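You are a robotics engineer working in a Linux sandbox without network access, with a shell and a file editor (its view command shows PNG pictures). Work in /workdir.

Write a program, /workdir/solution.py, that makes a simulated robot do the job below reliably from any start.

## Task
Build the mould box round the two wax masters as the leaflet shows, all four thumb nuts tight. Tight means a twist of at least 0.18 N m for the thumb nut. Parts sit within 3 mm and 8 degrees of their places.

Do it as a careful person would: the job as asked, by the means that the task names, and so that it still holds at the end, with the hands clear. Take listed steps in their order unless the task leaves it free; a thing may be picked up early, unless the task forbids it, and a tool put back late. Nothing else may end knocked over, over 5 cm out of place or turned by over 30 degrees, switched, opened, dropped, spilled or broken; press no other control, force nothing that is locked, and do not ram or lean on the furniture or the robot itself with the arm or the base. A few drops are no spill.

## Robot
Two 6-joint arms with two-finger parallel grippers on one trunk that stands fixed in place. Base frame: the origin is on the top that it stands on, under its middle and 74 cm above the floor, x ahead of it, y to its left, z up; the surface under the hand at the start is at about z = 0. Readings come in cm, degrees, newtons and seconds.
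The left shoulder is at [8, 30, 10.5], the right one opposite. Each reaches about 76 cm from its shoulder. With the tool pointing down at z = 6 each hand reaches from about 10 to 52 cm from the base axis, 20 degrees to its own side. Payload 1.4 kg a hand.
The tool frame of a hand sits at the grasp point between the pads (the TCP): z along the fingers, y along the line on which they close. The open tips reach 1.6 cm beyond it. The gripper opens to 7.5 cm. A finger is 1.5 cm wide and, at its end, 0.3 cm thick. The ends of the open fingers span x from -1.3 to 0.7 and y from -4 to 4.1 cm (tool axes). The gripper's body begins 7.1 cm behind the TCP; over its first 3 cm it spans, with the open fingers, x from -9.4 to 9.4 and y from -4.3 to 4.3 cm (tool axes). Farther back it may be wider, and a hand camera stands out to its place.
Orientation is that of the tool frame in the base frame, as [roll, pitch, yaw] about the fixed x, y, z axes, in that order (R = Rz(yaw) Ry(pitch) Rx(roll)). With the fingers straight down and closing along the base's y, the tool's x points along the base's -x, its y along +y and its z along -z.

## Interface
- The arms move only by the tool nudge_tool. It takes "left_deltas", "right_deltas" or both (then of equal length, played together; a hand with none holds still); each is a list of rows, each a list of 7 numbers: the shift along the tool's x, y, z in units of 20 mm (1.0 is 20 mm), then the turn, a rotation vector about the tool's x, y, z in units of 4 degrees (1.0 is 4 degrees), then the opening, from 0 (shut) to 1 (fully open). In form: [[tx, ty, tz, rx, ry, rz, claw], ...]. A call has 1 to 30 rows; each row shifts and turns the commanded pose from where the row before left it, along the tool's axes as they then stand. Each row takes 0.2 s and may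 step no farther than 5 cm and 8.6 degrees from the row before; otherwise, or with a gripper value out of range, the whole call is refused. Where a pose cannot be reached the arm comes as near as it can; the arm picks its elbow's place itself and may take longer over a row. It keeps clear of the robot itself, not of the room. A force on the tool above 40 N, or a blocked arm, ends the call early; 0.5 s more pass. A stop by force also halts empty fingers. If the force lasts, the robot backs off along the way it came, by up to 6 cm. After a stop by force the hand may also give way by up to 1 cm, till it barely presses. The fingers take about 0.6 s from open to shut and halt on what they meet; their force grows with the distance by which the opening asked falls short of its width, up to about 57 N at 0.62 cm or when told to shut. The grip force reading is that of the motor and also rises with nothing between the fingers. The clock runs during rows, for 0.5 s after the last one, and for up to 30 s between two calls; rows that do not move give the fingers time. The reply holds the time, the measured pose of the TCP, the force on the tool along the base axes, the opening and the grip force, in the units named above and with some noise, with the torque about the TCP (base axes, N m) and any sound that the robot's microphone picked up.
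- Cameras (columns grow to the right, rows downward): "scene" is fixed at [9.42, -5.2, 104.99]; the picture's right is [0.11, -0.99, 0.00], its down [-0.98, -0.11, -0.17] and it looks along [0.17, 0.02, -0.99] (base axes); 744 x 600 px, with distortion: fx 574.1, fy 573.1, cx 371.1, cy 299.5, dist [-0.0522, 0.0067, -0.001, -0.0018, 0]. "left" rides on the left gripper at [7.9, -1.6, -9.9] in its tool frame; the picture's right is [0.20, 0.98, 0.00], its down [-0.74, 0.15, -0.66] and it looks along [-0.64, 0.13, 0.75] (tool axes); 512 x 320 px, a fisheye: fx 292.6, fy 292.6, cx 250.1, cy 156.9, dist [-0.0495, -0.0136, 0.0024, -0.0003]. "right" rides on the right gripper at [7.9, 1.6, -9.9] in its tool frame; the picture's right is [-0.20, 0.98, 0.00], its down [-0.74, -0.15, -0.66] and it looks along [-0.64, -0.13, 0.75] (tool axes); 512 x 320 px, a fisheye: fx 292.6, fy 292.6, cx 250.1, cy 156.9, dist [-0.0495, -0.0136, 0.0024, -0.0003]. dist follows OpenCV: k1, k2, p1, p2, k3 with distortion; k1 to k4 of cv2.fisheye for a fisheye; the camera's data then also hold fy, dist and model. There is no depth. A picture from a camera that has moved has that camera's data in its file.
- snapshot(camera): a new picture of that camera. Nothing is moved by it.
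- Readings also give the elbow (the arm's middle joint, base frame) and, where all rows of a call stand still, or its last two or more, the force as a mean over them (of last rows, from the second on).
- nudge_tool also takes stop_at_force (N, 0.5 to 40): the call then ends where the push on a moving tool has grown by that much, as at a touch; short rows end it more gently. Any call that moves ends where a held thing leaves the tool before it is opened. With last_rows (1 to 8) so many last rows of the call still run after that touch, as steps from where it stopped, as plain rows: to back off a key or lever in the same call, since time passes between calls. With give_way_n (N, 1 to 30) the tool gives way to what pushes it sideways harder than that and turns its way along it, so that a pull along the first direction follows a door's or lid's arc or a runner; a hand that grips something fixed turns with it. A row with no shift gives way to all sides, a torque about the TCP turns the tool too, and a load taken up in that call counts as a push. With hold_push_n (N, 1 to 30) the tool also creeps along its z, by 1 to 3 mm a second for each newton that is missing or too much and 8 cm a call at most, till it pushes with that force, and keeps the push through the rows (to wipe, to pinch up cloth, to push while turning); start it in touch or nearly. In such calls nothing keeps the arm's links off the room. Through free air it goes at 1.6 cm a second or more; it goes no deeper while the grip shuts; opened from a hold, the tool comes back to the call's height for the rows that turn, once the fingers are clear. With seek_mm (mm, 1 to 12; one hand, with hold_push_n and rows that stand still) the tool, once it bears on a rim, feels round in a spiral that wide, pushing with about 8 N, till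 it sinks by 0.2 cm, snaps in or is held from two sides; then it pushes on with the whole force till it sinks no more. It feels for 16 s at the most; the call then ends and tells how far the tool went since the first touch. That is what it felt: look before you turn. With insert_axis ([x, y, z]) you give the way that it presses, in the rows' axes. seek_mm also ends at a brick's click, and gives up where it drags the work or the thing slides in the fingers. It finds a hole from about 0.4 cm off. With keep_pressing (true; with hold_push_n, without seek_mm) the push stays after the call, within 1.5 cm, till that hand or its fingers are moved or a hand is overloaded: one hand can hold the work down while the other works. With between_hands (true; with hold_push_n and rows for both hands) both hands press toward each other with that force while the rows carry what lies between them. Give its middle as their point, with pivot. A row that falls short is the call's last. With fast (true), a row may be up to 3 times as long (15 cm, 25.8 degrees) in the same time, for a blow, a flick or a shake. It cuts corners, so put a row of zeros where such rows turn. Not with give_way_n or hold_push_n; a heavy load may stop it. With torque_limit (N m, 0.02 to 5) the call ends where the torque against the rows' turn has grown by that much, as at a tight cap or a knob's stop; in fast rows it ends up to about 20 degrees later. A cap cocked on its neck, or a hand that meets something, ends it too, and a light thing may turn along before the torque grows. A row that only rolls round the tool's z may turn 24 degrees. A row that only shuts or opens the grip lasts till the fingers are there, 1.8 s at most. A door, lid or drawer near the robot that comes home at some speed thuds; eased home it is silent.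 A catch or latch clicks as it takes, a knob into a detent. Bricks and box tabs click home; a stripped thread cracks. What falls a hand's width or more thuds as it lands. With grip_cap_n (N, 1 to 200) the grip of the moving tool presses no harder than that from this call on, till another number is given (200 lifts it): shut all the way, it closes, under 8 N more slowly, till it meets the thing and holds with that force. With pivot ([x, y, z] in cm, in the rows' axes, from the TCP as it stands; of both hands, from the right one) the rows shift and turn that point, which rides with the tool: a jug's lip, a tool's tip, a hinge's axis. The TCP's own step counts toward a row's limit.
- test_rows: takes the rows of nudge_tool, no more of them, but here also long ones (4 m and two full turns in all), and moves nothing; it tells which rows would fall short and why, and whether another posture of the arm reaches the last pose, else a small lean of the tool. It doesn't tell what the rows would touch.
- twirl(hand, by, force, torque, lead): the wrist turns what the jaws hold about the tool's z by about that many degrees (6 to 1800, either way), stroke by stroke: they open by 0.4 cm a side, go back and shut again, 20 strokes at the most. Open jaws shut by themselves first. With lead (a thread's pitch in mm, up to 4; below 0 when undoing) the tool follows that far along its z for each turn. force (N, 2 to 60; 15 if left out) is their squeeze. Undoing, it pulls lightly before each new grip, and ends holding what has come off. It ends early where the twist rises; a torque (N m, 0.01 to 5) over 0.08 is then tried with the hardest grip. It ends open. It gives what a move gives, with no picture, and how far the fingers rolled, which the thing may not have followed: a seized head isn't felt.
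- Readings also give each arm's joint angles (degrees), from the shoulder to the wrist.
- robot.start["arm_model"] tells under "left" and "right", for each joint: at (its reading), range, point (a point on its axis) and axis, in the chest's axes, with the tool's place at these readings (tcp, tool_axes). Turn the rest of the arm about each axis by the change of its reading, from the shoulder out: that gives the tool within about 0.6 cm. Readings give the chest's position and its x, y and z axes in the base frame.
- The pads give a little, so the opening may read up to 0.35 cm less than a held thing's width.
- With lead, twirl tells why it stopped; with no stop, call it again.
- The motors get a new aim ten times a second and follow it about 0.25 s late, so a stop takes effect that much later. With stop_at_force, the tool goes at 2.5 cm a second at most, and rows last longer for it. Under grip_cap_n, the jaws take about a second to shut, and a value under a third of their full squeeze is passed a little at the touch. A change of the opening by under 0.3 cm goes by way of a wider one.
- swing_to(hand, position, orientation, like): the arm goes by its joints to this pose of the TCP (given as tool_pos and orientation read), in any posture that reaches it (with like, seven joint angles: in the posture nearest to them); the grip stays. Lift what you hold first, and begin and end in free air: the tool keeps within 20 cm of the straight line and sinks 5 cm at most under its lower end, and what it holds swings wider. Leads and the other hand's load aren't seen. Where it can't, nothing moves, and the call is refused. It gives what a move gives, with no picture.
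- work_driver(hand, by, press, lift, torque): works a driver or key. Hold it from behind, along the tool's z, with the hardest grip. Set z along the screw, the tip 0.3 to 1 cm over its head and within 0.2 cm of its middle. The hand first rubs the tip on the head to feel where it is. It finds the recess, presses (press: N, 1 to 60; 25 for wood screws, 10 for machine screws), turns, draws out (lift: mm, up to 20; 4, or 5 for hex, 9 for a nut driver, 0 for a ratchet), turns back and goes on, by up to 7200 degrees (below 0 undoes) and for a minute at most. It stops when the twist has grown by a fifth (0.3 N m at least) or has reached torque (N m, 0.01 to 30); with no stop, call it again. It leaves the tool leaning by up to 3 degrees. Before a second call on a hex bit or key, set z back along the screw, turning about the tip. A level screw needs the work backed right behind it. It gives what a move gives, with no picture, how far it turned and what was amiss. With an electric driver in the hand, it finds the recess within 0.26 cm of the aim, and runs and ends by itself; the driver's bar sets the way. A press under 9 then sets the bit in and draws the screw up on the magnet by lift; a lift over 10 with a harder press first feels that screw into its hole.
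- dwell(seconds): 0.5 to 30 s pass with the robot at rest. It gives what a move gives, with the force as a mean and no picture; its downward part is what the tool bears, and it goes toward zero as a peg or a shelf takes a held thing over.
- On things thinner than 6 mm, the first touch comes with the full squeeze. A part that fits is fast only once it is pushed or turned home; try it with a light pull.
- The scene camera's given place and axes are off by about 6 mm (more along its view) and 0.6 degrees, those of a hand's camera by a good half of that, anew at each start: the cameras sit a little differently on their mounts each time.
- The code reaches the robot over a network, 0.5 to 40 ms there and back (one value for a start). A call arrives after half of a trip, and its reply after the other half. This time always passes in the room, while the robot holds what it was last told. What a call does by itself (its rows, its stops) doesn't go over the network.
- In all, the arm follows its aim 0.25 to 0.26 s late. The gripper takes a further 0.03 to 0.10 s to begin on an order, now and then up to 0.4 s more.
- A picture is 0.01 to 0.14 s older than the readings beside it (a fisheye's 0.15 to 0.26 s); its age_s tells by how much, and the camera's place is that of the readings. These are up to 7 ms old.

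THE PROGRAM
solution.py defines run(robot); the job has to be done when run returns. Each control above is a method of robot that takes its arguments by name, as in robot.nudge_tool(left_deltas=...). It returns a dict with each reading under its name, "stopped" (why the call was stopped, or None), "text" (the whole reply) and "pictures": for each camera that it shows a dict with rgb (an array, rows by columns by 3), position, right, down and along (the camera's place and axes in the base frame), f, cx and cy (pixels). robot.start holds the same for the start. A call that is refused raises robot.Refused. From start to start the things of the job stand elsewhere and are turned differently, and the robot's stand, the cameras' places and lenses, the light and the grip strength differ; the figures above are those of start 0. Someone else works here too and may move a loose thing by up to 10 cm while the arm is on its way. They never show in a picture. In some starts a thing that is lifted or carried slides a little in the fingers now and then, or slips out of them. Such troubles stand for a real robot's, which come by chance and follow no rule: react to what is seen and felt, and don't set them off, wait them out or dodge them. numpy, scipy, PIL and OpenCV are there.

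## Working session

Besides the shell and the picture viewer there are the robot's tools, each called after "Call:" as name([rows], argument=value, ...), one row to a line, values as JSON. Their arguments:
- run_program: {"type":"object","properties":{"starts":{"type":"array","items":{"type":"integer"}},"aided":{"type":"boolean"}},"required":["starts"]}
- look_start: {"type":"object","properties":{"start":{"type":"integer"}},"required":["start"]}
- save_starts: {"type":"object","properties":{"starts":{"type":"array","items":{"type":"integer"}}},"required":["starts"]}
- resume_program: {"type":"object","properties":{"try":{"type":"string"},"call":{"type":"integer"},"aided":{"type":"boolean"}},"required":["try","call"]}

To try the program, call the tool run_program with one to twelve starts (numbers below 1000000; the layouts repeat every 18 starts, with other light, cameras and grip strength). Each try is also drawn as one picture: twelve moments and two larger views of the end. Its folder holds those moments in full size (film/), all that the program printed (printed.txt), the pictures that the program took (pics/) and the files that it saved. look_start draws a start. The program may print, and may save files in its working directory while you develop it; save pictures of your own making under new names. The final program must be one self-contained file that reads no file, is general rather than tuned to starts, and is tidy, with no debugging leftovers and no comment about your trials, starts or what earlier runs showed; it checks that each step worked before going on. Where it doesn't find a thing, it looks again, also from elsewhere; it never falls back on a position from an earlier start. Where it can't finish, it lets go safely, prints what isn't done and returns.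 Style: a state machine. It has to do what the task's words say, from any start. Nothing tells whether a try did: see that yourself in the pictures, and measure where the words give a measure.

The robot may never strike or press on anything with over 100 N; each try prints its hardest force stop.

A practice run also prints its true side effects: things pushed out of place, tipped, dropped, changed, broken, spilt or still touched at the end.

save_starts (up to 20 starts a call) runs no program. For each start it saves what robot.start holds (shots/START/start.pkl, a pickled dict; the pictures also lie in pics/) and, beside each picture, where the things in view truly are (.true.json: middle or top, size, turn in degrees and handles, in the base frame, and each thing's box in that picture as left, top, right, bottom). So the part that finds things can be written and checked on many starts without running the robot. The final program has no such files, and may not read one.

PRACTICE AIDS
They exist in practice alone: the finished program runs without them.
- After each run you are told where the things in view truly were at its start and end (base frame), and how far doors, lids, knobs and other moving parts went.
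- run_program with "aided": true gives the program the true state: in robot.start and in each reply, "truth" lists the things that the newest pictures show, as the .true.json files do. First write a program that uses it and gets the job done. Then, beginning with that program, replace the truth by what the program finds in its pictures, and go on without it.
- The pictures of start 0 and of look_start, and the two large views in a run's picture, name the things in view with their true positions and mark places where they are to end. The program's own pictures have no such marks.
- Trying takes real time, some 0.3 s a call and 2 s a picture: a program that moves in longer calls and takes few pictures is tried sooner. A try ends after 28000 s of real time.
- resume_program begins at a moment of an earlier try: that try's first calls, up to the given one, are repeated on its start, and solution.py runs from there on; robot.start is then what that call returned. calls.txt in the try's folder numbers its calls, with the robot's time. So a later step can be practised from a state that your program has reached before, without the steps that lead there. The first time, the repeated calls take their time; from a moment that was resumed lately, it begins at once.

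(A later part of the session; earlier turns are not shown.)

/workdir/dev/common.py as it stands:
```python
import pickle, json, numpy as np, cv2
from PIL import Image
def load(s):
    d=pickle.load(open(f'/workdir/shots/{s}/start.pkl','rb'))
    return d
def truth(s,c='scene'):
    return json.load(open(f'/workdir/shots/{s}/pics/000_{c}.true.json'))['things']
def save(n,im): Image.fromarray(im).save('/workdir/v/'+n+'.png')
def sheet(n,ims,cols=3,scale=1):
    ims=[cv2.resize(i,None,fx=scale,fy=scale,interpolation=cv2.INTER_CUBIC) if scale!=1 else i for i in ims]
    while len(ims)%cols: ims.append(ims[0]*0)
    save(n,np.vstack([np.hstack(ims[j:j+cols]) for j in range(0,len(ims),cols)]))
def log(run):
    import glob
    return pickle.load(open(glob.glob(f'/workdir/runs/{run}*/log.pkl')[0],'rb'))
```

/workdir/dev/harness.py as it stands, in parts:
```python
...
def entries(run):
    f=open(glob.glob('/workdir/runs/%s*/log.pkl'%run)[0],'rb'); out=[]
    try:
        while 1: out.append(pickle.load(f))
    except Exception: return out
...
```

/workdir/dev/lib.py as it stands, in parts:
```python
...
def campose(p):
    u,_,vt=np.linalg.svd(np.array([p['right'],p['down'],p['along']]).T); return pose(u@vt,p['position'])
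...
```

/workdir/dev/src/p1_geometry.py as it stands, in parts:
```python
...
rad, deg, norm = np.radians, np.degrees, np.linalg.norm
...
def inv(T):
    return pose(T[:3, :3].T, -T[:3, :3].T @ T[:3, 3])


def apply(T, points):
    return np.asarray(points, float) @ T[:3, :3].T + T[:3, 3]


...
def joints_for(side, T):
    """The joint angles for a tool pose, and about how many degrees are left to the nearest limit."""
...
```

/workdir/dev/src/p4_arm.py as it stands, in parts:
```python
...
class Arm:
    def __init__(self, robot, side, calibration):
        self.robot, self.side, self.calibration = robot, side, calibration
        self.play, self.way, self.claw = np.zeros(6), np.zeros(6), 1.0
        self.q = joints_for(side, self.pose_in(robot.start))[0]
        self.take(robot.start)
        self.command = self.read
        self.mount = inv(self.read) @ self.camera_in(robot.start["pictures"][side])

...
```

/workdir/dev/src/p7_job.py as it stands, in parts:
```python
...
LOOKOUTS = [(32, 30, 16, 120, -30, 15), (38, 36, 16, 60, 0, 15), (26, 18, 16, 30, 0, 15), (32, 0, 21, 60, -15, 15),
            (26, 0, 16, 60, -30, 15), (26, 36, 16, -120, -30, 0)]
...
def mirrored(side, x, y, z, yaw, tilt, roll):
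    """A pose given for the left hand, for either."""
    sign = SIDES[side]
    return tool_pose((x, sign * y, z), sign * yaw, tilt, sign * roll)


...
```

Call:
run_program(starts=[1,2,3,4,5,6,7,8,9,11,12,13])

```text
start 1: the program ran to its end; ended at 7 s after 4 calls; force stops 0; side effects: none; picture: runs/022_start1/film.png
truly, at the start (base frame, cm): red master rose middle [16.5, -25.2, 1.3], turned -134.0 degrees; yellow master daisy middle [10.3, -7.2, 1.1], turned -100.0 degrees; grooved post middle [48.8, -1.4, 2.3], turned 37.0 degrees; grooved post middle [19.3, 17.1, 2.3], turned 15.0 degrees; grooved post middle [44.1, -3.2, 2.3], turned -175.0 degrees; grooved post middle [8.2, 5.5, 2.3], turned 21.0 degrees; long amber wall middle [34.9, -47.3, 3.0], turned -114.0 degrees; long amber wall middle [31.1, -45.6, 3.0], turned -114.0 degrees; short amber wall middle [27.2, -43.9, 3.0], turned -114.0 degrees; short amber wall middle [23.4, -42.2, 3.0], turned -114.0 degrees; blue top frame middle [47.6, -20.5, 1.6], turned -89.0 degrees; thumb nut middle [17.1, -9.6, 0.8], turned 104.0 degrees; thumb nut middle [52.8, 14.7, 0.8], turned 5.0 degrees; thumb nut middle [32.3, 3.5, 0.8], turned -101.0 degrees; thumb nut middle [31.6, 16.2, 0.8], turned 116.0 degrees; wall rest middle [29.2, -44.7, 0.9], turned -114.0 degrees
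truly, at the end (base frame, cm): red master rose middle [16.5, -25.2, 1.3], turned -134.0 degrees; yellow master daisy middle [10.3, -7.2, 1.1], turned -100.0 degrees; grooved post middle [48.8, -1.4, 2.3], turned 37.0 degrees; grooved post middle [19.3, 17.1, 2.3], turned 15.0 degrees; grooved post middle [44.1, -3.2, 2.3], turned -175.0 degrees; grooved post middle [8.2, 5.5, 2.3], turned 21.0 degrees; long amber wall middle [34.9, -47.3, 3.0], turned -114.0 degrees; long amber wall middle [31.1, -45.6, 3.0], turned -114.0 degrees; short amber wall middle [27.2, -43.9, 3.0], turned -114.0 degrees; short amber wall middle [23.4, -42.2, 3.0], turned -114.0 degrees; blue top frame middle [47.6, -20.5, 1.6], turned -89.0 degrees; thumb nut middle [17.1, -9.6, 0.8], turned 104.0 degrees; thumb nut middle [52.8, 14.7, 0.8], turned 5.0 degrees; thumb nut middle [32.3, 3.5, 0.8], turned -101.0 degrees; thumb nut middle [31.6, 16.2, 0.8], turned 116.0 degrees; wall rest middle [29.2, -44.7, 0.9], turned -114.0 degrees
left mount True [ 7.51 -1.42 -9.54]
  >> 4 stopped in row 6 (left hand): the arm was blocked; the commanded pose is now the measured 
Traceback (most recent call last):
  File "/workdir/dev/harness.py", line 66, in watch
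    state=job.step(state) if hasattr(job,'step') else state()
                                                      ~~~~~^^
  File "solution.py", line 1073, in survey
    self.travel(arm, mirrored(arm.side, *lookout))
    ~~~~~~~~~~~^^^^^^^^^^^^^^^^^^^^^^^^^^^^^^^^^^^
  File "solution.py", line 1055, in travel
    raise Trouble("the arm was stopped on its way")
<run_path>.Trouble: the arm was stopped on its way

clock 7 cpu 1 calls 4

start 2: the program ran to its end; ended at 6 s after 4 calls; force stops 0; side effects: none; picture: runs/022_start2/film.png
truly, at the start (base frame, cm): red master rose middle [53.5, 24.1, 1.3], turned -155.0 degrees; yellow master daisy middle [19.0, -26.9, 1.1], turned 129.0 degrees; grooved post middle [43.2, 8.7, 2.3], turned 77.0 degrees; grooved post middle [26.3, 18.6, 2.3], turned 122.0 degrees; grooved post middle [31.3, 3.0, 2.3], turned -156.0 degrees; grooved post middle [41.5, 17.4, 2.3], turned 164.0 degrees; long amber wall middle [40.1, -46.4, 3.0], turned -129.0 degrees; long amber wall middle [36.8, -43.7, 3.0], turned -129.0 degrees; short amber wall middle [33.6, -41.1, 3.0], turned -129.0 degrees; short amber wall middle [30.3, -38.5, 3.0], turned -129.0 degrees; blue top frame middle [48.5, -9.9, 1.6], turned -97.0 degrees; thumb nut middle [34.3, 10.6, 0.8], turned -167.0 degrees; thumb nut middle [35.8, 24.1, 0.8], turned -53.0 degrees; thumb nut middle [50.1, 12.4, 0.8], turned -44.0 degrees; thumb nut middle [20.3, 12.5, 0.8], turned -171.0 degrees; wall rest middle [35.2, -42.4, 0.9], turned -129.0 degrees
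truly, at the end (base frame, cm): red master rose middle [53.5, 24.1, 1.3], turned -155.0 degrees; yellow master daisy middle [19.0, -26.9, 1.1], turned 129.0 degrees; grooved post middle [43.2, 8.7, 2.3], turned 77.0 degrees; grooved post middle [26.3, 18.6, 2.3], turned 122.0 degrees; grooved post middle [31.3, 3.0, 2.3], turned -156.0 degrees; grooved post middle [41.5, 17.4, 2.3], turned 164.0 degrees; long amber wall middle [40.1, -46.4, 3.0], turned -129.0 degrees; long amber wall middle [36.8, -43.7, 3.0], turned -129.0 degrees; short amber wall middle [33.6, -41.1, 3.0], turned -129.0 degrees; short amber wall middle [30.3, -38.5, 3.0], turned -129.0 degrees; blue top frame middle [48.5, -9.9, 1.6], turned -97.0 degrees; thumb nut middle [34.3, 10.6, 0.8], turned -167.0 degrees; thumb nut middle [35.8, 24.1, 0.8], turned -53.0 degrees; thumb nut middle [50.1, 12.4, 0.8], turned -44.0 degrees; thumb nut middle [20.3, 12.5, 0.8], turned -171.0 degrees; wall rest middle [35.2, -42.4, 0.9], turned -129.0 degrees
left mount True [  7.99  -1.87 -10.43]
  >> 4 stopped in row 4 (left hand): the arm was blocked; the commanded pose is now the measured 
Traceback (most recent call last):
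  File "/workdir/dev/harness.py", line 66, in watch
    state=job.step(state) if hasattr(job,'step') else state()
                                                      ~~~~~^^
  File "solution.py", line 1073, in survey
    self.travel(arm, mirrored(arm.side, *lookout))
    ~~~~~~~~~~~^^^^^^^^^^^^^^^^^^^^^^^^^^^^^^^^^^^
  File "solution.py", line 1055, in travel
    raise Trouble("the arm was stopped on its way")
<run_path>.Trouble: the arm was stopped on its way

clock 6 cpu 1 calls 4

start 3: the program ran to its end; ended at 118 s after 56 calls; force stops 0; side effects: none; picture: runs/022_start3/film.png
truly, at the start (base frame, cm): red master rose middle [45.6, 15.6, 1.3], turned 119.0 degrees; yellow master daisy middle [36.6, 18.6, 1.1], turned -69.0 degrees; grooved post middle [36.3, 42.6, 2.3], turned 152.0 degrees; grooved post middle [17.0, 17.4, 2.3], turned -24.0 degrees; grooved post middle [31.0, 18.6, 2.3], turned 6.0 degrees; grooved post middle [43.9, 26.9, 2.3], turned -115.0 degrees; long amber wall middle [35.0, -16.1, 3.0], turned -97.0 degrees; long amber wall middle [30.8, -15.5, 3.0], turned -97.0 degrees; short amber wall middle [26.7, -15.0, 3.0], turned -97.0 degrees; short amber wall middle [22.5, -14.5, 3.0], turned -97.0 degrees; blue top frame middle [48.7, 1.6, 1.6], turned -103.0 degrees; thumb nut middle [36.3, 27.0, 0.8], turned -117.0 degrees; thumb nut middle [17.9, 44.9, 0.8], turned -87.0 degrees; thumb nut middle [59.3, 37.5, 0.8], turned -85.0 degrees; thumb nut middle [46.9, 21.8, 0.8], turned -155.0 degrees; wall rest middle [28.8, -15.3, 0.9], turned -97.0 degrees
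truly, at the end (base frame, cm): red master rose middle [45.6, 15.6, 1.3], turned 119.0 degrees; yellow master daisy middle [36.6, 18.6, 1.1], turned -69.0 degrees; grooved post middle [36.3, 42.6, 2.3], turned 152.0 degrees; grooved post middle [17.0, 17.4, 2.3], turned -24.0 degrees; grooved post middle [31.0, 18.6, 2.3], turned 6.0 degrees; grooved post middle [43.9, 26.9, 2.3], turned -115.0 degrees; long amber wall middle [35.0, -16.1, 3.0], turned -97.0 degrees; long amber wall middle [30.8, -15.5, 3.0], turned -97.0 degrees; short amber wall middle [26.7, -15.0, 3.0], turned -97.0 degrees; short amber wall middle [22.5, -14.5, 3.0], turned -97.0 degrees; blue top frame middle [48.7, 1.6, 1.6], turned -103.0 degrees; thumb nut middle [36.3, 27.0, 0.8], turned -117.0 degrees; thumb nut middle [17.9, 44.9, 0.8], turned -87.0 degrees; thumb nut middle [59.3, 37.5, 0.8], turned -85.0 degrees; thumb nut middle [46.9, 21.8, 0.8], turned -155.0 degrees; wall rest middle [28.8, -15.3, 0.9], turned -97.0 degrees
left mount True [ 8.01 -1.82 -9.52]
right mount True [ 7.35  1.51 -9.39]
plate [33.   4.5] 5.0 0.8109361529350281
0.83 0.79 0.87 0.79 0.83 0.85 [32.43  4.71  0.01]
0.75 0.89 0.83 0.82 0.89 0.84 [32.07  4.54 -0.  ]
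clock 118 cpu 4 calls 56

start 4: the program ran to its end; ended at 114 s after 56 calls; force stops 0; side effects: none; picture: runs/022_start4/film.png
truly, at the start (base frame, cm): red master rose middle [49.8, 18.3, 1.3], turned -164.0 degrees; grooved post middle [22.7, -17.7, 2.3], turned -2.0 degrees; grooved post middle [19.6, 36.8, 2.3], turned -25.0 degrees; grooved post middle [35.3, 18.5, 2.3], turned -132.0 degrees; grooved post middle [35.2, 28.4, 2.3], turned -76.0 degrees; long amber wall middle [33.8, -34.8, 3.0], turned -96.0 degrees; long amber wall middle [29.6, -34.3, 3.0], turned -96.0 degrees; short amber wall middle [25.4, -33.8, 3.0], turned -96.0 degrees; short amber wall middle [21.2, -33.4, 3.0], turned -96.0 degrees; blue top frame middle [47.6, -4.3, 1.6], turned -89.0 degrees; thumb nut middle [26.1, 7.2, 0.8], turned 125.0 degrees; thumb nut middle [31.2, 23.3, 0.8], turned -165.0 degrees; thumb nut middle [45.8, 8.2, 0.8], turned 39.0 degrees; thumb nut middle [19.7, 8.4, 0.8], turned 172.0 degrees; wall rest middle [27.5, -34.1, 0.9], turned -96.0 degrees; mould box plate middle [32.5, -5.5, 4.1], turned -90.0 degrees
truly, at the end (base frame, cm): red master rose middle [49.8, 18.3, 1.3], turned -164.0 degrees; yellow master daisy middle [19.2, -10.8, 1.1], turned -150.0 degrees; grooved post middle [22.7, -17.7, 2.3], turned -2.0 degrees; grooved post middle [19.6, 36.8, 2.3], turned -25.0 degrees; grooved post middle [35.3, 18.5, 2.3], turned -132.0 degrees; grooved post middle [35.2, 28.4, 2.3], turned -76.0 degrees; long amber wall middle [33.8, -34.8, 3.0], turned -96.0 degrees; long amber wall middle [29.6, -34.3, 3.0], turned -96.0 degrees; short amber wall middle [25.4, -33.8, 3.0], turned -96.0 degrees; short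 amber wall middle [21.2, -33.4, 3.0], turned -96.0 degrees; blue top frame middle [47.6, -4.3, 1.6], turned -89.0 degrees; thumb nut middle [26.1, 7.2, 0.8], turned 125.0 degrees; thumb nut middle [31.2, 23.3, 0.8], turned -165.0 degrees; thumb nut middle [45.8, 8.2, 0.8], turned 39.0 degrees; thumb nut middle [19.7, 8.4, 0.8], turned 172.0 degrees; wall rest middle [27.5, -34.1, 0.9], turned -96.0 degrees
left mount True [  7.86  -2.04 -10.5 ]
right mount True [  8.38   1.53 -10.15]
plate [32.5 -5. ] 0.0 0.7915687561035156
0.80 0.87 0.84 0.80 0.84 0.90 [32.7  -5.52 -0.01]
0.85 0.79 0.83 0.78 0.85 0.83 [32.17 -5.97 -0.01]
clock 114 cpu 4 calls 56

start 5: the program ran to its end; ended at 114 s after 56 calls; force stops 0; side effects: none; picture: runs/022_start5/film.png
truly, at the start (base frame, cm): red master rose middle [34.7, 22.5, 1.3], turned 118.0 degrees; yellow master daisy middle [17.5, -32.7, 1.1], turned 69.0 degrees; grooved post middle [16.3, -17.7, 2.3], turned -94.0 degrees; grooved post middle [53.2, 16.3, 2.3], turned 105.0 degrees; grooved post middle [50.5, -1.0, 2.3], turned 137.0 degrees; grooved post middle [61.2, 24.4, 2.3], turned -144.0 degrees; long amber wall middle [45.2, -28.9, 3.0], turned -77.0 degrees; long amber wall middle [41.1, -29.8, 3.0], turned -77.0 degrees; short amber wall middle [37.0, -30.8, 3.0], turned -77.0 degrees; short amber wall middle [32.9, -31.7, 3.0], turned -77.0 degrees; blue top frame middle [49.0, -12.9, 1.6], turned -88.0 degrees; thumb nut middle [41.0, 4.5, 0.8], turned 158.0 degrees; thumb nut middle [32.4, 7.2, 0.8], turned 98.0 degrees; thumb nut middle [26.1, 3.5, 0.8], turned 56.0 degrees; thumb nut middle [51.2, 4.0, 0.8], turned 105.0 degrees; wall rest middle [39.1, -30.3, 0.9], turned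 -77.0 degrees
truly, at the end (base frame, cm): red master rose middle [34.7, 22.5, 1.3], turned 118.0 degrees; yellow master daisy middle [17.5, -32.7, 1.1], turned 69.0 degrees; grooved post middle [16.3, -17.7, 2.3], turned -94.0 degrees; grooved post middle [53.2, 16.3, 2.3], turned 105.0 degrees; grooved post middle [50.5, -1.0, 2.3], turned 137.0 degrees; grooved post middle [61.2, 24.4, 2.3], turned -144.0 degrees; long amber wall middle [45.2, -28.9, 3.0], turned -77.0 degrees; long amber wall middle [41.1, -29.8, 3.0], turned -77.0 degrees; short amber wall middle [37.0, -30.8, 3.0], turned -77.0 degrees; short amber wall middle [32.9, -31.7, 3.0], turned -77.0 degrees; blue top frame middle [49.0, -12.9, 1.6], turned -88.0 degrees; thumb nut middle [41.0, 4.5, 0.8], turned 158.0 degrees; thumb nut middle [32.4, 7.2, 0.8], turned 98.0 degrees; thumb nut middle [26.1, 3.5, 0.8], turned 56.0 degrees; thumb nut middle [51.2, 4.0, 0.8], turned 105.0 degrees; wall rest middle [39.1, -30.3, 0.9], turned -77.0 degrees
left mount True [  8.07  -1.53 -10.07]
right mount True [ 7.55  1.32 -9.82]
plate [ 32. -12.] 0.0 0.804354190826416
0.71 0.81 0.76 0.80 0.79 0.70 [ 30.9  -10.92   0.01]
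0.75 0.84 0.84 0.85 0.83 0.86 [32.68 -9.8   0.03]
clock 114 cpu 4 calls 56

start 6: the program ran to its end; ended at 116 s after 56 calls; force stops 0; side effects: none; picture: runs/022_start6/film.png
truly, at the start (base frame, cm): red master rose middle [45.3, 10.7, 1.3], turned 82.0 degrees; yellow master daisy middle [35.2, 18.3, 1.1], turned -25.0 degrees; grooved post middle [12.7, -2.1, 2.3], turned -62.0 degrees; grooved post middle [22.2, 14.5, 2.3], turned 43.0 degrees; grooved post middle [52.2, -11.7, 2.3], turned -147.0 degrees; grooved post middle [48.0, 17.6, 2.3], turned -128.0 degrees; long amber wall middle [42.7, -18.4, 3.0], turned -62.0 degrees; long amber wall middle [39.0, -20.4, 3.0], turned -62.0 degrees; short amber wall middle [35.3, -22.4, 3.0], turned -62.0 degrees; short amber wall middle [31.6, -24.4, 3.0], turned -62.0 degrees; blue top frame middle [48.7, -0.5, 1.6], turned -89.0 degrees; thumb nut middle [19.4, 1.5, 0.8], turned -112.0 degrees; thumb nut middle [41.6, 19.6, 0.8], turned -42.0 degrees; thumb nut middle [52.8, 16.1, 0.8], turned 115.0 degrees; thumb nut middle [51.7, 38.3, 0.8], turned -108.0 degrees; wall rest middle [37.1, -21.4, 0.9], turned -62.0 degrees
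truly, at the end (base frame, cm): red master rose middle [45.3, 10.7, 1.3], turned 82.0 degrees; yellow master daisy middle [35.2, 18.3, 1.1], turned -25.0 degrees; grooved post middle [12.7, -2.1, 2.3], turned -62.0 degrees; grooved post middle [22.2, 14.5, 2.3], turned 43.0 degrees; grooved post middle [52.2, -11.7, 2.3], turned -147.0 degrees; grooved post middle [48.0, 17.6, 2.3], turned -128.0 degrees; long amber wall middle [42.7, -18.4, 3.0], turned -62.0 degrees; long amber wall middle [39.0, -20.4, 3.0], turned -62.0 degrees; short amber wall middle [35.3, -22.4, 3.0], turned -62.0 degrees; short amber wall middle [31.6, -24.4, 3.0], turned -62.0 degrees; blue top frame middle [48.7, -0.5, 1.6], turned -89.0 degrees; thumb nut middle [19.4, 1.5, 0.8], turned -112.0 degrees; thumb nut middle [41.6, 19.6, 0.8], turned -42.0 degrees; thumb nut middle [52.8, 16.1, 0.8], turned 115.0 degrees; thumb nut middle [51.7, 38.3, 0.8], turned -108.0 degrees; wall rest middle [37.1, -21.4, 0.9], turned -62.0 degrees
left mount True [ 7.84 -1.98 -9.61]
right mount True [  7.66   1.54 -10.27]
plate [33.  -0.5] 5.0 0.7461317777633667
0.81 0.84 0.75 0.83 0.83 0.78 [31.78 -0.58 -0.  ]
0.86 0.87 0.87 0.88 0.89 0.89 [31.46 -0.67 -0.01]
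clock 116 cpu 4 calls 56

start 7: the program ran to its end; ended at 113 s after 59 calls; force stops 0; side effects: none; picture: runs/022_start7/film.png
truly, at the start (base frame, cm): red master rose middle [42.2, 18.5, 1.3], turned 42.0 degrees; yellow master daisy middle [35.5, -29.1, 1.1], turned -105.0 degrees; grooved post middle [41.5, 31.8, 2.3], turned -43.0 degrees; grooved post middle [11.4, -12.2, 2.3], turned 29.0 degrees; grooved post middle [6.7, 7.4, 2.3], turned 164.0 degrees; grooved post middle [25.8, 3.4, 2.3], turned 101.0 degrees; long amber wall middle [37.2, -43.1, 3.0], turned -101.0 degrees; long amber wall middle [33.1, -42.3, 3.0], turned -101.0 degrees; short amber wall middle [28.9, -41.4, 3.0], turned -101.0 degrees; short amber wall middle [24.8, -40.6, 3.0], turned -101.0 degrees; blue top frame middle [43.2, -12.3, 1.6], turned -88.0 degrees; thumb nut middle [5.9, 13.9, 0.8], turned 23.0 degrees; thumb nut middle [36.4, 16.2, 0.8], turned -177.0 degrees; thumb nut middle [36.2, 5.4, 0.8], turned 0.0 degrees; thumb nut middle [19.4, 18.7, 0.8], turned -179.0 degrees; wall rest middle [31.0, -41.9, 0.9], turned -101.0 degrees
truly, at the end (base frame, cm): red master rose middle [42.2, 18.5, 1.3], turned 42.0 degrees; yellow master daisy middle [35.5, -29.1, 1.1], turned -105.0 degrees; grooved post middle [41.5, 31.8, 2.3], turned -43.0 degrees; grooved post middle [11.4, -12.2, 2.3], turned 29.0 degrees; grooved post middle [6.7, 7.4, 2.3], turned 164.0 degrees; grooved post middle [25.8, 3.4, 2.3], turned 101.0 degrees; long amber wall middle [37.2, -43.1, 3.0], turned -101.0 degrees; long amber wall middle [33.1, -42.3, 3.0], turned -101.0 degrees; short amber wall middle [28.9, -41.4, 3.0], turned -101.0 degrees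; short amber wall middle [24.8, -40.6, 3.0], turned -101.0 degrees; blue top frame middle [43.2, -12.3, 1.6], turned -88.0 degrees; thumb nut middle [5.9, 13.9, 0.8], turned 23.0 degrees; thumb nut middle [36.4, 16.2, 0.8], turned -177.0 degrees; thumb nut middle [36.2, 5.4, 0.8], turned 0.0 degrees; thumb nut middle [19.4, 18.7, 0.8], turned -179.0 degrees; wall rest middle [31.0, -41.9, 0.9], turned -101.0 degrees
left mount False [ 7.96 -1.65 -9.78]
right mount True [ 7.99  1.77 -9.69]
plate [ 27.5 -10.5] 0.0 0.8713932633399963
0.84 0.89 0.81 0.85 0.88 0.85 [ 27.79 -10.14   0.01]
0.83 0.75 0.79 0.80 0.78 0.78 [ 27.85 -10.34   0.01]
clock 113 cpu 4 calls 59

start 8: the program ran to its end; ended at 106 s after 62 calls; force stops 0; side effects: none; picture: runs/022_start8/film.png
truly, at the start (base frame, cm): red master rose middle [25.1, -18.3, 1.3], turned -160.0 degrees; yellow master daisy middle [15.1, -25.4, 1.1], turned -67.0 degrees; grooved post middle [31.0, 7.5, 2.3], turned 107.0 degrees; grooved post middle [33.5, 42.8, 2.3], turned 19.0 degrees; grooved post middle [17.6, 8.2, 2.3], turned 58.0 degrees; grooved post middle [47.8, 8.5, 2.3], turned 163.0 degrees; long amber wall middle [48.8, -28.9, 3.0], turned -98.0 degrees; long amber wall middle [44.6, -28.3, 3.0], turned -98.0 degrees; short amber wall middle [40.5, -27.7, 3.0], turned -98.0 degrees; short amber wall middle [36.3, -27.1, 3.0], turned -98.0 degrees; blue top frame middle [47.9, -8.5, 1.6], turned -100.0 degrees; thumb nut middle [21.9, 28.3, 0.8], turned -37.0 degrees; thumb nut middle [28.6, 32.9, 0.8], turned 141.0 degrees; thumb nut middle [38.2, 19.6, 0.8], turned -82.0 degrees; thumb nut middle [48.3, 21.0, 0.8], turned -83.0 degrees; wall rest middle [42.5,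 -28.0, 0.9], turned -98.0 degrees
truly, at the end (base frame, cm): red master rose middle [25.1, -18.3, 1.3], turned -160.0 degrees; yellow master daisy middle [15.1, -25.4, 1.1], turned -67.0 degrees; grooved post middle [31.0, 7.5, 2.3], turned 107.0 degrees; grooved post middle [33.5, 42.8, 2.3], turned 19.0 degrees; grooved post middle [17.6, 8.2, 2.3], turned 58.0 degrees; grooved post middle [47.8, 8.5, 2.3], turned 163.0 degrees; long amber wall middle [48.8, -28.9, 3.0], turned -98.0 degrees; long amber wall middle [44.6, -28.3, 3.0], turned -98.0 degrees; short amber wall middle [40.5, -27.7, 3.0], turned -98.0 degrees; short amber wall middle [36.3, -27.1, 3.0], turned -98.0 degrees; blue top frame middle [47.9, -8.5, 1.6], turned -100.0 degrees; thumb nut middle [38.2, 19.6, 0.8], turned -82.0 degrees; thumb nut middle [48.3, 21.0, 0.8], turned -83.0 degrees; wall rest middle [42.5, -28.0, 0.9], turned -98.0 degrees; mould box plate middle [32.5, -5.5, 4.1], turned -90.0 degrees; frame rest middle [47.9, -8.5, 0.6], turned -100.0 degrees
left mount True [ 7.23 -1.79 -9.46]
right mount False [  7.84   1.7  -10.01]
plate [33.  -6.5] 5.0 0.8001419305801392
0.26 0.75 0.84 0.84 0.86 0.78 [32.3 -5.8 -0. ]
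0.81 0.39 0.37 0.33 0.39 0.33 [32.54 -5.19  0.01]
clock 106 cpu 4 calls 62

start 9: the program ran to its end; ended at 116 s after 56 calls; force stops 0; side effects: none; picture: runs/022_start9/film.png
truly, at the start (base frame, cm): red master rose middle [20.2, -9.1, 1.3], turned 71.0 degrees; yellow master daisy middle [50.8, -18.8, 1.1], turned -9.0 degrees; grooved post middle [41.9, 18.7, 2.3], turned 88.0 degrees; grooved post middle [47.9, 22.3, 2.3], turned -134.0 degrees; grooved post middle [19.3, 14.2, 2.3], turned -121.0 degrees; grooved post middle [42.1, 41.5, 2.3], turned 74.0 degrees; long amber wall middle [32.2, -27.1, 3.0], turned -114.0 degrees; long amber wall middle [28.4, -25.4, 3.0], turned -114.0 degrees; short amber wall middle [24.6, -23.6, 3.0], turned -114.0 degrees; short amber wall middle [20.7, -21.9, 3.0], turned -114.0 degrees; blue top frame middle [49.0, 4.3, 1.6], turned -106.0 degrees; thumb nut middle [9.2, 14.8, 0.8], turned -99.0 degrees; thumb nut middle [33.1, 20.6, 0.8], turned 132.0 degrees; thumb nut middle [15.3, 33.3, 0.8], turned 74.0 degrees; thumb nut middle [53.0, 39.0, 0.8], turned 3.0 degrees; wall rest middle [26.5, -24.5, 0.9], turned -114.0 degrees
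truly, at the end (base frame, cm): red master rose middle [20.2, -9.1, 1.3], turned 71.0 degrees; yellow master daisy middle [50.8, -18.8, 1.1], turned -9.0 degrees; grooved post middle [41.9, 18.7, 2.3], turned 88.0 degrees; grooved post middle [47.9, 22.3, 2.3], turned -134.0 degrees; grooved post middle [19.3, 14.2, 2.3], turned -121.0 degrees; grooved post middle [42.1, 41.5, 2.3], turned 74.0 degrees; long amber wall middle [32.2, -27.1, 3.0], turned -114.0 degrees; long amber wall middle [28.4, -25.4, 3.0], turned -114.0 degrees; short amber wall middle [24.6, -23.6, 3.0], turned -114.0 degrees; short amber wall middle [20.7, -21.9, 3.0], turned -114.0 degrees; blue top frame middle [49.0, 4.3, 1.6], turned -106.0 degrees; thumb nut middle [9.2, 14.8, 0.8], turned -99.0 degrees; thumb nut middle [33.1, 20.6, 0.8], turned 132.0 degrees; thumb nut middle [15.3, 33.3, 0.8], turned 74.0 degrees; thumb nut middle [53.0, 39.0, 0.8], turned 3.0 degrees; wall rest middle [26.5, -24.5, 0.9], turned -114.0 degrees
left mount True [ 7.8  -1.74 -9.6 ]
right mount True [ 7.59  1.38 -9.91]
plate [31.5  5. ] 0.0 0.635129451751709
0.78 0.78 0.80 0.75 0.80 0.80 [34.6   4.62 -0.01]
0.81 0.85 0.80 0.83 0.73 0.84 [33.52  3.83 -0.04]
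clock 116 cpu 4 calls 56

start 11: the program ran to its end; ended at 112 s after 58 calls; force stops 0; side effects: none; picture: runs/022_start11/film.png
truly, at the start (base frame, cm): red master rose middle [36.3, 7.3, 1.3], turned -101.0 degrees; yellow master daisy middle [18.3, -24.4, 1.1], turned -120.0 degrees; grooved post middle [9.7, 14.2, 2.3], turned 44.0 degrees; grooved post middle [30.1, 33.3, 2.3], turned 91.0 degrees; grooved post middle [43.0, 2.2, 2.3], turned 119.0 degrees; grooved post middle [29.2, 18.2, 2.3], turned -12.0 degrees; long amber wall middle [39.8, -30.6, 3.0], turned -78.0 degrees; long amber wall middle [35.7, -31.5, 3.0], turned -78.0 degrees; short amber wall middle [31.6, -32.3, 3.0], turned -78.0 degrees; short amber wall middle [27.4, -33.2, 3.0], turned -78.0 degrees; blue top frame middle [43.0, -12.3, 1.6], turned -92.0 degrees; thumb nut middle [40.2, 23.1, 0.8], turned -171.0 degrees; thumb nut middle [31.3, 26.9, 0.8], turned -16.0 degrees; thumb nut middle [13.8, 6.6, 0.8], turned 24.0 degrees; wall rest middle [33.6, -31.9, 0.9], turned -78.0 degrees; frame rest middle [43.0, -12.3, 0.6], turned -92.0 degrees
truly, at the end (base frame, cm): red master rose middle [36.3, 7.3, 1.3], turned -101.0 degrees; yellow master daisy middle [18.3, -24.4, 1.1], turned -120.0 degrees; grooved post middle [9.7, 14.2, 2.3], turned 44.0 degrees; grooved post middle [43.0, 2.2, 2.3], turned 119.0 degrees; grooved post middle [29.2, 18.2, 2.3], turned -12.0 degrees; long amber wall middle [39.8, -30.6, 3.0], turned -78.0 degrees; long amber wall middle [35.7, -31.5, 3.0], turned -78.0 degrees; short amber wall middle [31.6, -32.3, 3.0], turned -78.0 degrees; short amber wall middle [27.4, -33.2, 3.0], turned -78.0 degrees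; blue top frame middle [43.0, -12.3, 1.6], turned -92.0 degrees; thumb nut middle [40.2, 23.1, 0.8], turned -171.0 degrees; thumb nut middle [22.4, 4.0, 0.8], turned 151.0 degrees; thumb nut middle [13.8, 6.6, 0.8], turned 24.0 degrees; wall rest middle [33.6, -31.9, 0.9], turned -78.0 degrees; mould box plate middle [27.5, -10.5, 4.1], turned -90.0 degrees; frame rest middle [43.0, -12.3, 0.6], turned -92.0 degrees
left mount True [  7.86  -1.67 -10.03]
right mount False [  7.97   1.71 -10.  ]
plate [ 28.  -10.5] 5.0 0.7234662175178528
0.82 0.87 0.82 0.82 0.86 0.84 [ 27.49 -10.65   0.01]
0.91 0.83 0.88 0.82 0.83 0.85 [ 26.23 -11.19  -0.01]
clock 112 cpu 4 calls 58

start 12: the program ran to its end; ended at 121 s after 56 calls; force stops 0; side effects: none; picture: runs/022_start12/film.png
truly, at the start (base frame, cm): red master rose middle [16.2, 17.9, 1.3], turned 61.0 degrees; yellow master daisy middle [32.7, 13.6, 1.1], turned 98.0 degrees; grooved post middle [29.6, 22.3, 2.3], turned -133.0 degrees; grooved post middle [42.2, 23.2, 2.3], turned -57.0 degrees; grooved post middle [14.2, 31.5, 2.3], turned 20.0 degrees; grooved post middle [42.4, 29.6, 2.3], turned -134.0 degrees; long amber wall middle [38.7, -18.4, 3.0], turned -63.0 degrees; long amber wall middle [35.0, -20.2, 3.0], turned -63.0 degrees; short amber wall middle [31.2, -22.1, 3.0], turned -63.0 degrees; short amber wall middle [27.5, -24.0, 3.0], turned -63.0 degrees; blue top frame middle [44.5, 7.0, 1.6], turned -88.0 degrees; thumb nut middle [21.6, 32.8, 0.8], turned 127.0 degrees; thumb nut middle [25.0, 16.1, 0.8], turned -25.0 degrees; thumb nut middle [35.6, 31.7, 0.8], turned -111.0 degrees; thumb nut middle [30.4, 37.3, 0.8], turned -155.0 degrees; wall rest middle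 [33.1, -21.2, 0.9], turned -63.0 degrees
truly, at the end (base frame, cm): red master rose middle [16.2, 17.9, 1.3], turned 61.0 degrees; yellow master daisy middle [32.7, 13.6, 1.1], turned 98.0 degrees; grooved post middle [29.6, 22.3, 2.3], turned -133.0 degrees; grooved post middle [42.2, 23.2, 2.3], turned -57.0 degrees; grooved post middle [14.2, 31.5, 2.3], turned 20.0 degrees; grooved post middle [42.4, 29.6, 2.3], turned -134.0 degrees; long amber wall middle [38.7, -18.4, 3.0], turned -63.0 degrees; long amber wall middle [35.0, -20.2, 3.0], turned -63.0 degrees; short amber wall middle [31.2, -22.1, 3.0], turned -63.0 degrees; short amber wall middle [27.5, -24.0, 3.0], turned -63.0 degrees; blue top frame middle [44.5, 7.0, 1.6], turned -88.0 degrees; thumb nut middle [21.6, 32.8, 0.8], turned 127.0 degrees; thumb nut middle [25.0, 16.1, 0.8], turned -25.0 degrees; thumb nut middle [35.6, 31.7, 0.8], turned -111.0 degrees; thumb nut middle [30.4, 37.3, 0.8], turned -155.0 degrees; wall rest middle [33.1, -21.2, 0.9], turned -63.0 degrees
left mount True [ 7.33 -1.77 -9.14]
right mount True [ 8.24  1.59 -9.69]
plate [27.5  0. ] 0.0 0.8641659617424011
0.69 0.81 0.79 0.67 0.74 0.67 [28.15 -0.57  0.  ]
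0.83 0.83 0.74 0.82 0.85 0.74 [27.81 -0.63 -0.01]
clock 121 cpu 4 calls 56

start 13: the program ran to its end; ended at 118 s after 56 calls; force stops 0; side effects: none; picture: runs/022_start13/film.png
truly, at the start (base frame, cm): red master rose middle [34.6, 20.6, 1.3], turned -117.0 degrees; yellow master daisy middle [20.0, 14.7, 1.1], turned 7.0 degrees; grooved post middle [48.3, 31.2, 2.3], turned 180.0 degrees; grooved post middle [63.1, 29.8, 2.3], turned 122.0 degrees; grooved post middle [43.8, 27.9, 2.3], turned 84.0 degrees; grooved post middle [39.8, 41.0, 2.3], turned 175.0 degrees; long amber wall middle [34.6, -22.0, 3.0], turned -73.0 degrees; long amber wall middle [30.5, -23.2, 3.0], turned -73.0 degrees; short amber wall middle [26.5, -24.5, 3.0], turned -73.0 degrees; short amber wall middle [22.5, -25.7, 3.0], turned -73.0 degrees; blue top frame middle [49.3, 5.3, 1.6], turned -99.0 degrees; thumb nut middle [43.9, 34.5, 0.8], turned 64.0 degrees; thumb nut middle [32.0, 45.9, 0.8], turned 94.0 degrees; thumb nut middle [23.0, 26.1, 0.8], turned -140.0 degrees; thumb nut middle [42.3, 16.8, 0.8], turned 0.0 degrees; wall rest middle [28.5, -23.9, 0.9], turned -73.0 degrees
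truly, at the end (base frame, cm): red master rose middle [34.6, 20.6, 1.3], turned -117.0 degrees; yellow master daisy middle [20.0, 14.7, 1.1], turned 7.0 degrees; grooved post middle [48.3, 31.2, 2.3], turned 180.0 degrees; grooved post middle [63.1, 29.8, 2.3], turned 122.0 degrees; grooved post middle [43.8, 27.9, 2.3], turned 84.0 degrees; grooved post middle [39.8, 41.0, 2.3], turned 175.0 degrees; long amber wall middle [34.6, -22.0, 3.0], turned -73.0 degrees; long amber wall middle [30.5, -23.2, 3.0], turned -73.0 degrees; short amber wall middle [26.5, -24.5, 3.0], turned -73.0 degrees; short amber wall middle [22.5, -25.7, 3.0], turned -73.0 degrees; blue top frame middle [49.3, 5.3, 1.6], turned -99.0 degrees; thumb nut middle [43.9, 34.5, 0.8], turned 64.0 degrees; thumb nut middle [32.0, 45.9, 0.8], turned 94.0 degrees; thumb nut middle [23.0, 26.1, 0.8], turned -140.0 degrees; thumb nut middle [42.3, 16.8, 0.8], turned 0.0 degrees; wall rest middle [28.5, -23.9, 0.9], turned -73.0 degrees
left mount True [  7.7   -1.45 -10.14]
right mount True [ 7.83  1.79 -9.77]
plate [33.  5.] -5.0 0.7263146042823792
0.83 0.79 0.84 0.77 0.83 0.85 [32.24  4.19 -0.02]
0.79 0.86 0.85 0.78 0.85 0.81 [31.87  3.93 -0.02]
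clock 118 cpu 4 calls 56
```

```bash
cd /workdir/dev; cat > d4.py <<'E'
from common import *
from lib import *
import harness
for s in (1,2,3):
    E=harness.entries('022_start%d/'%s if 0 else '022_start%d'%s+'/../022_start%d'%s) if 0 else harness.entries('022_start%d/.'%s)
    for e in E[1:4]:
        if e['call']=='snapshot': continue
        r=e['r']; print(s,e['n'],r['stopped'],r['left_tool_pos'],r['left_joint angles'] if 'left_joint angles' in r else [k for k in r],r['left_ft_force'],r['clock'])
print(harness.entries('022_start1/.')[3]['r']['text'][:900])
print(np.array(harness.entries('022_start1/.')[3]['args']['left_deltas']))
for lo in LOOKOUTS: print(lo,deg(joints_for('left',mirrored('left',*lo))[0]))
E
python3 d4.py; sed -n 1,5p ../runs/022_start1/calls.txt; ls ../runs/022_start1/film
```

```text
1 0.1 s snapshot
2 5.1 s nudge_tool
3 5.1 s snapshot
4 6.8 s nudge_tool
00_0s.png
01_0s.png
02_0s.png
03_5s.png
04_5s.png
05_5s.png
06_5s.png
07_5s.png
08_5s.png
09_7s.png
10_7s.png
11_7s.pngTraceback (most recent call last):
  File "/workdir/dev/d4.py", line 5, in <module>
    E=harness.entries('022_start%d/'%s if 0 else '022_start%d'%s+'/../022_start%d'%s) if 0 else harness.entries('022_start%d/.'%s)
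                                                                                                ~~~~~~~~~~~~~~~^^^^^^^^^^^^^^^^^^^
  File "/workdir/dev/harness.py", line 46, in entries
    f=open(glob.glob('/workdir/runs/%s*/log.pkl'%run)[0],'rb'); out=[]
           ~~~~~~~~~~~~~~~~~~~~~~~~~~~~~~~~~~~~~~~~~~^^^
IndexError: list index out of range
```

```bash
cd /workdir/dev; sed -i "s#f=open(glob.glob('/workdir/runs/%s\*/log.pkl'%run)\[0\],'rb')#f=open('/workdir/runs/%s/log.pkl'%run,'rb')#; s#/workdir/runs/%s\*/ck#/workdir/runs/%s/ck#g" harness.py
cat > d4.py <<'E'
from common import *
from lib import *
import harness
for s in (1,2,3):
    E=harness.entries('022_start%d'%s)
    for e in E[1:4]:
        if e['call']=='snapshot': continue
        r=e['r']; print(s,e['n'],r['stopped'],r['left_tool_pos'],r['left_joint angles'],r['left_ft_force'],r['clock'])
print(harness.entries('022_start1')[3]['r']['text'][:300])
print(np.array(harness.entries('022_start1')[3]['args']['left_deltas']))
for lo in LOOKOUTS: print(lo,deg(joints_for('left',mirrored('left',*lo))[0]))
ims=[np.array(Image.open('/workdir/runs/022_start%d/film/%s'%(s,f)).convert('RGB')) for s in (1,2) for f in sorted(os.listdir('/workdir/runs/022_start%d/film'%s))[7::4]]
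sheet('a',ims,2,.7)
E
python3 d4.py
```

```text
1 2 None [32.0, 30.02, 15.84] [-26.4, -25.0, 0.0, 128.3, 58.4, 62.2, 102.3] [1.0, 0.1, -0.5] 5.1
1 4 stopped in row 6 (left hand): the arm was blocked; the commanded pose is now the measured one [33.29, 30.74, 16.51] [-24.2, -14.4, 0.0, 115.9, 64.4, 67.0, 82.2] [-0.7, 0.3, 0.1] 6.8
2 2 None [32.15, 30.06, 15.78] [-26.3, -24.8, 0.0, 128.4, 57.9, 62.3, 102.5] [-0.4, 0.8, -0.1] 5.1
2 4 stopped in row 4 (left hand): the arm was blocked; the commanded pose is now the measured one [32.17, 29.95, 15.82] [-25.6, -22.5, 0.0, 125.8, 59.9, 63.4, 97.6] [-0.1, 0.3, -0.2] 6.3
3 2 None [32.09, 30.05, 15.93] [-26.3, -24.8, 0.0, 127.9, 58.4, 62.4, 102.5] [0.5, -0.3, 0.4] 5.1
3 4 None [37.97, 36.07, 15.69] [-21.6, 10.0, 0.0, 88.0, 72.9, 78.2, 39.5] [-0.5, 0.0, -0.2] 8.4
clock: 6.8
left_tool_pos: [33.29, 30.74, 16.51]
left_orientation: [-161.9, -20.0, -79.7]
left_ft_force: [-0.7, 0.3, 0.1]
left_ft_torque: [-0.01, 0.02, -0.01]
left_finger_gap: 7.49
left_grasp_force: 0.0
left_joint angles: [-24.2, -14.4, 0.0, 115.9, 64.4, 67.0, 82.2]
left_elbow: [1.9, 28.09, 36.09]
ri
[[-0.02 -0.1   0.   -0.2  -0.25  0.53  1.  ]
 [ 0.05 -0.22 -0.03 -0.14 -0.24  1.    1.  ]
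 [-0.01 -0.36 -0.04 -0.22 -0.35  1.45  1.  ]
 [-0.09 -0.42 -0.02 -0.3  -0.38  1.7   1.  ]
 [-0.18 -0.39  0.01 -0.34 -0.34  1.7   1.  ]
 [-0.27 -0.36  0.04 -0.37 -0.3   1.7   1.  ]
 [-0.34 -0.31  0.07 -0.4  -0.25  1.7   1.  ]
 [-0.4  -0.26  0.1  -0.43 -0.21  1.7   1.  ]
 [-0.45 -0.19  0.12 -0.45 -0.16  1.7   1.  ]
 [-0.42 -0.11  0.13 -0.39 -0.1   1.46  1.  ]
 [-0.29 -0.04  0.1  -0.27 -0.04  0.97  1.  ]
 [-0.15 -0.01  0.05 -0.13 -0.02  0.49  1.  ]
 [-0.   -0.   -0.    0.    0.    0.    1.  ]
 [-0.    0.    0.    0.    0.    0.    1.  ]]
(32, 30, 16, 120, -30, 15) [  26.36  -25.55   38.43   58.07  -27.75 -102.43]
(38, 36, 16, 60, 0, 15) [ 21.43   9.71  -2.42  73.22 -11.68 -39.54]
(26, 18, 16, 30, 0, 15) [-15.66 -12.98  19.67  72.46 -10.42 -46.65]
(32, 0, 21, 60, -15, 15) [ -37.84   10.53  -10.5    72.67  -12.26 -101.7 ]
(26, 0, 16, 60, -30, 15) [ -38.4    -3.24   22.13   49.79  -26.1  -107.44]
(26, 36, 16, -120, -30, 0) [-17.9  -30.41  38.98  74.53  29.27 103.91]
```

View /workdir/v/a.png

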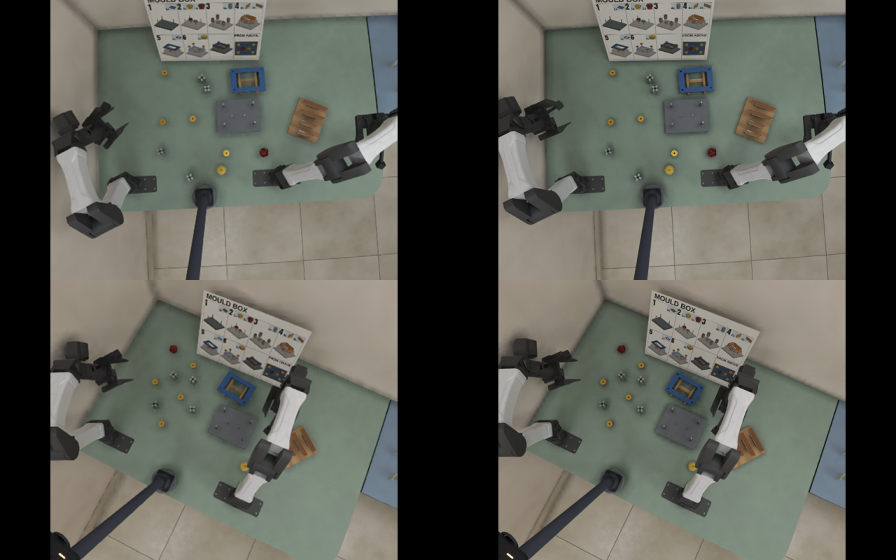

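```bash
cd /workdir/dev; cat > d5.py <<'E'
from common import *
from lib import *
ims=[]
xs=np.arange(85,-15,-.4); ys=np.arange(65,-70,-.4)
P=np.stack(np.meshgrid(xs,ys,[0.],indexing='ij'),-1)[:,:,0]
for s in range(18):
    p=load(s)['pictures']['scene']; c=apply(inv(campose(p)),P)
    K=np.array([[p['f'],0,p['cx']],[0,p['fy'],p['cy']],[0,0,1]])
    uv=cv2.projectPoints(c.reshape(-1,3),np.zeros(3),np.zeros(3),K,np.array(p['dist']))[0].reshape(P.shape[:2]+(2,)).astype(np.float32)
    im=cv2.remap(p['rgb'],uv[...,0],uv[...,1],cv2.INTER_LINEAR)
    for y in (50,40,0,-50): im[::4,int((65-y)/.4)]=(255,0,0)
    for x in (0,50,60,70): im[int((85-x)/.4),::4]=(255,0,0)
    cv2.putText(im,str(s),(3,15),0,.6,(255,255,0),2); ims.append(im)
sheet('a',ims,5)
E
python3 d5.py
```

```text
(no output)
```

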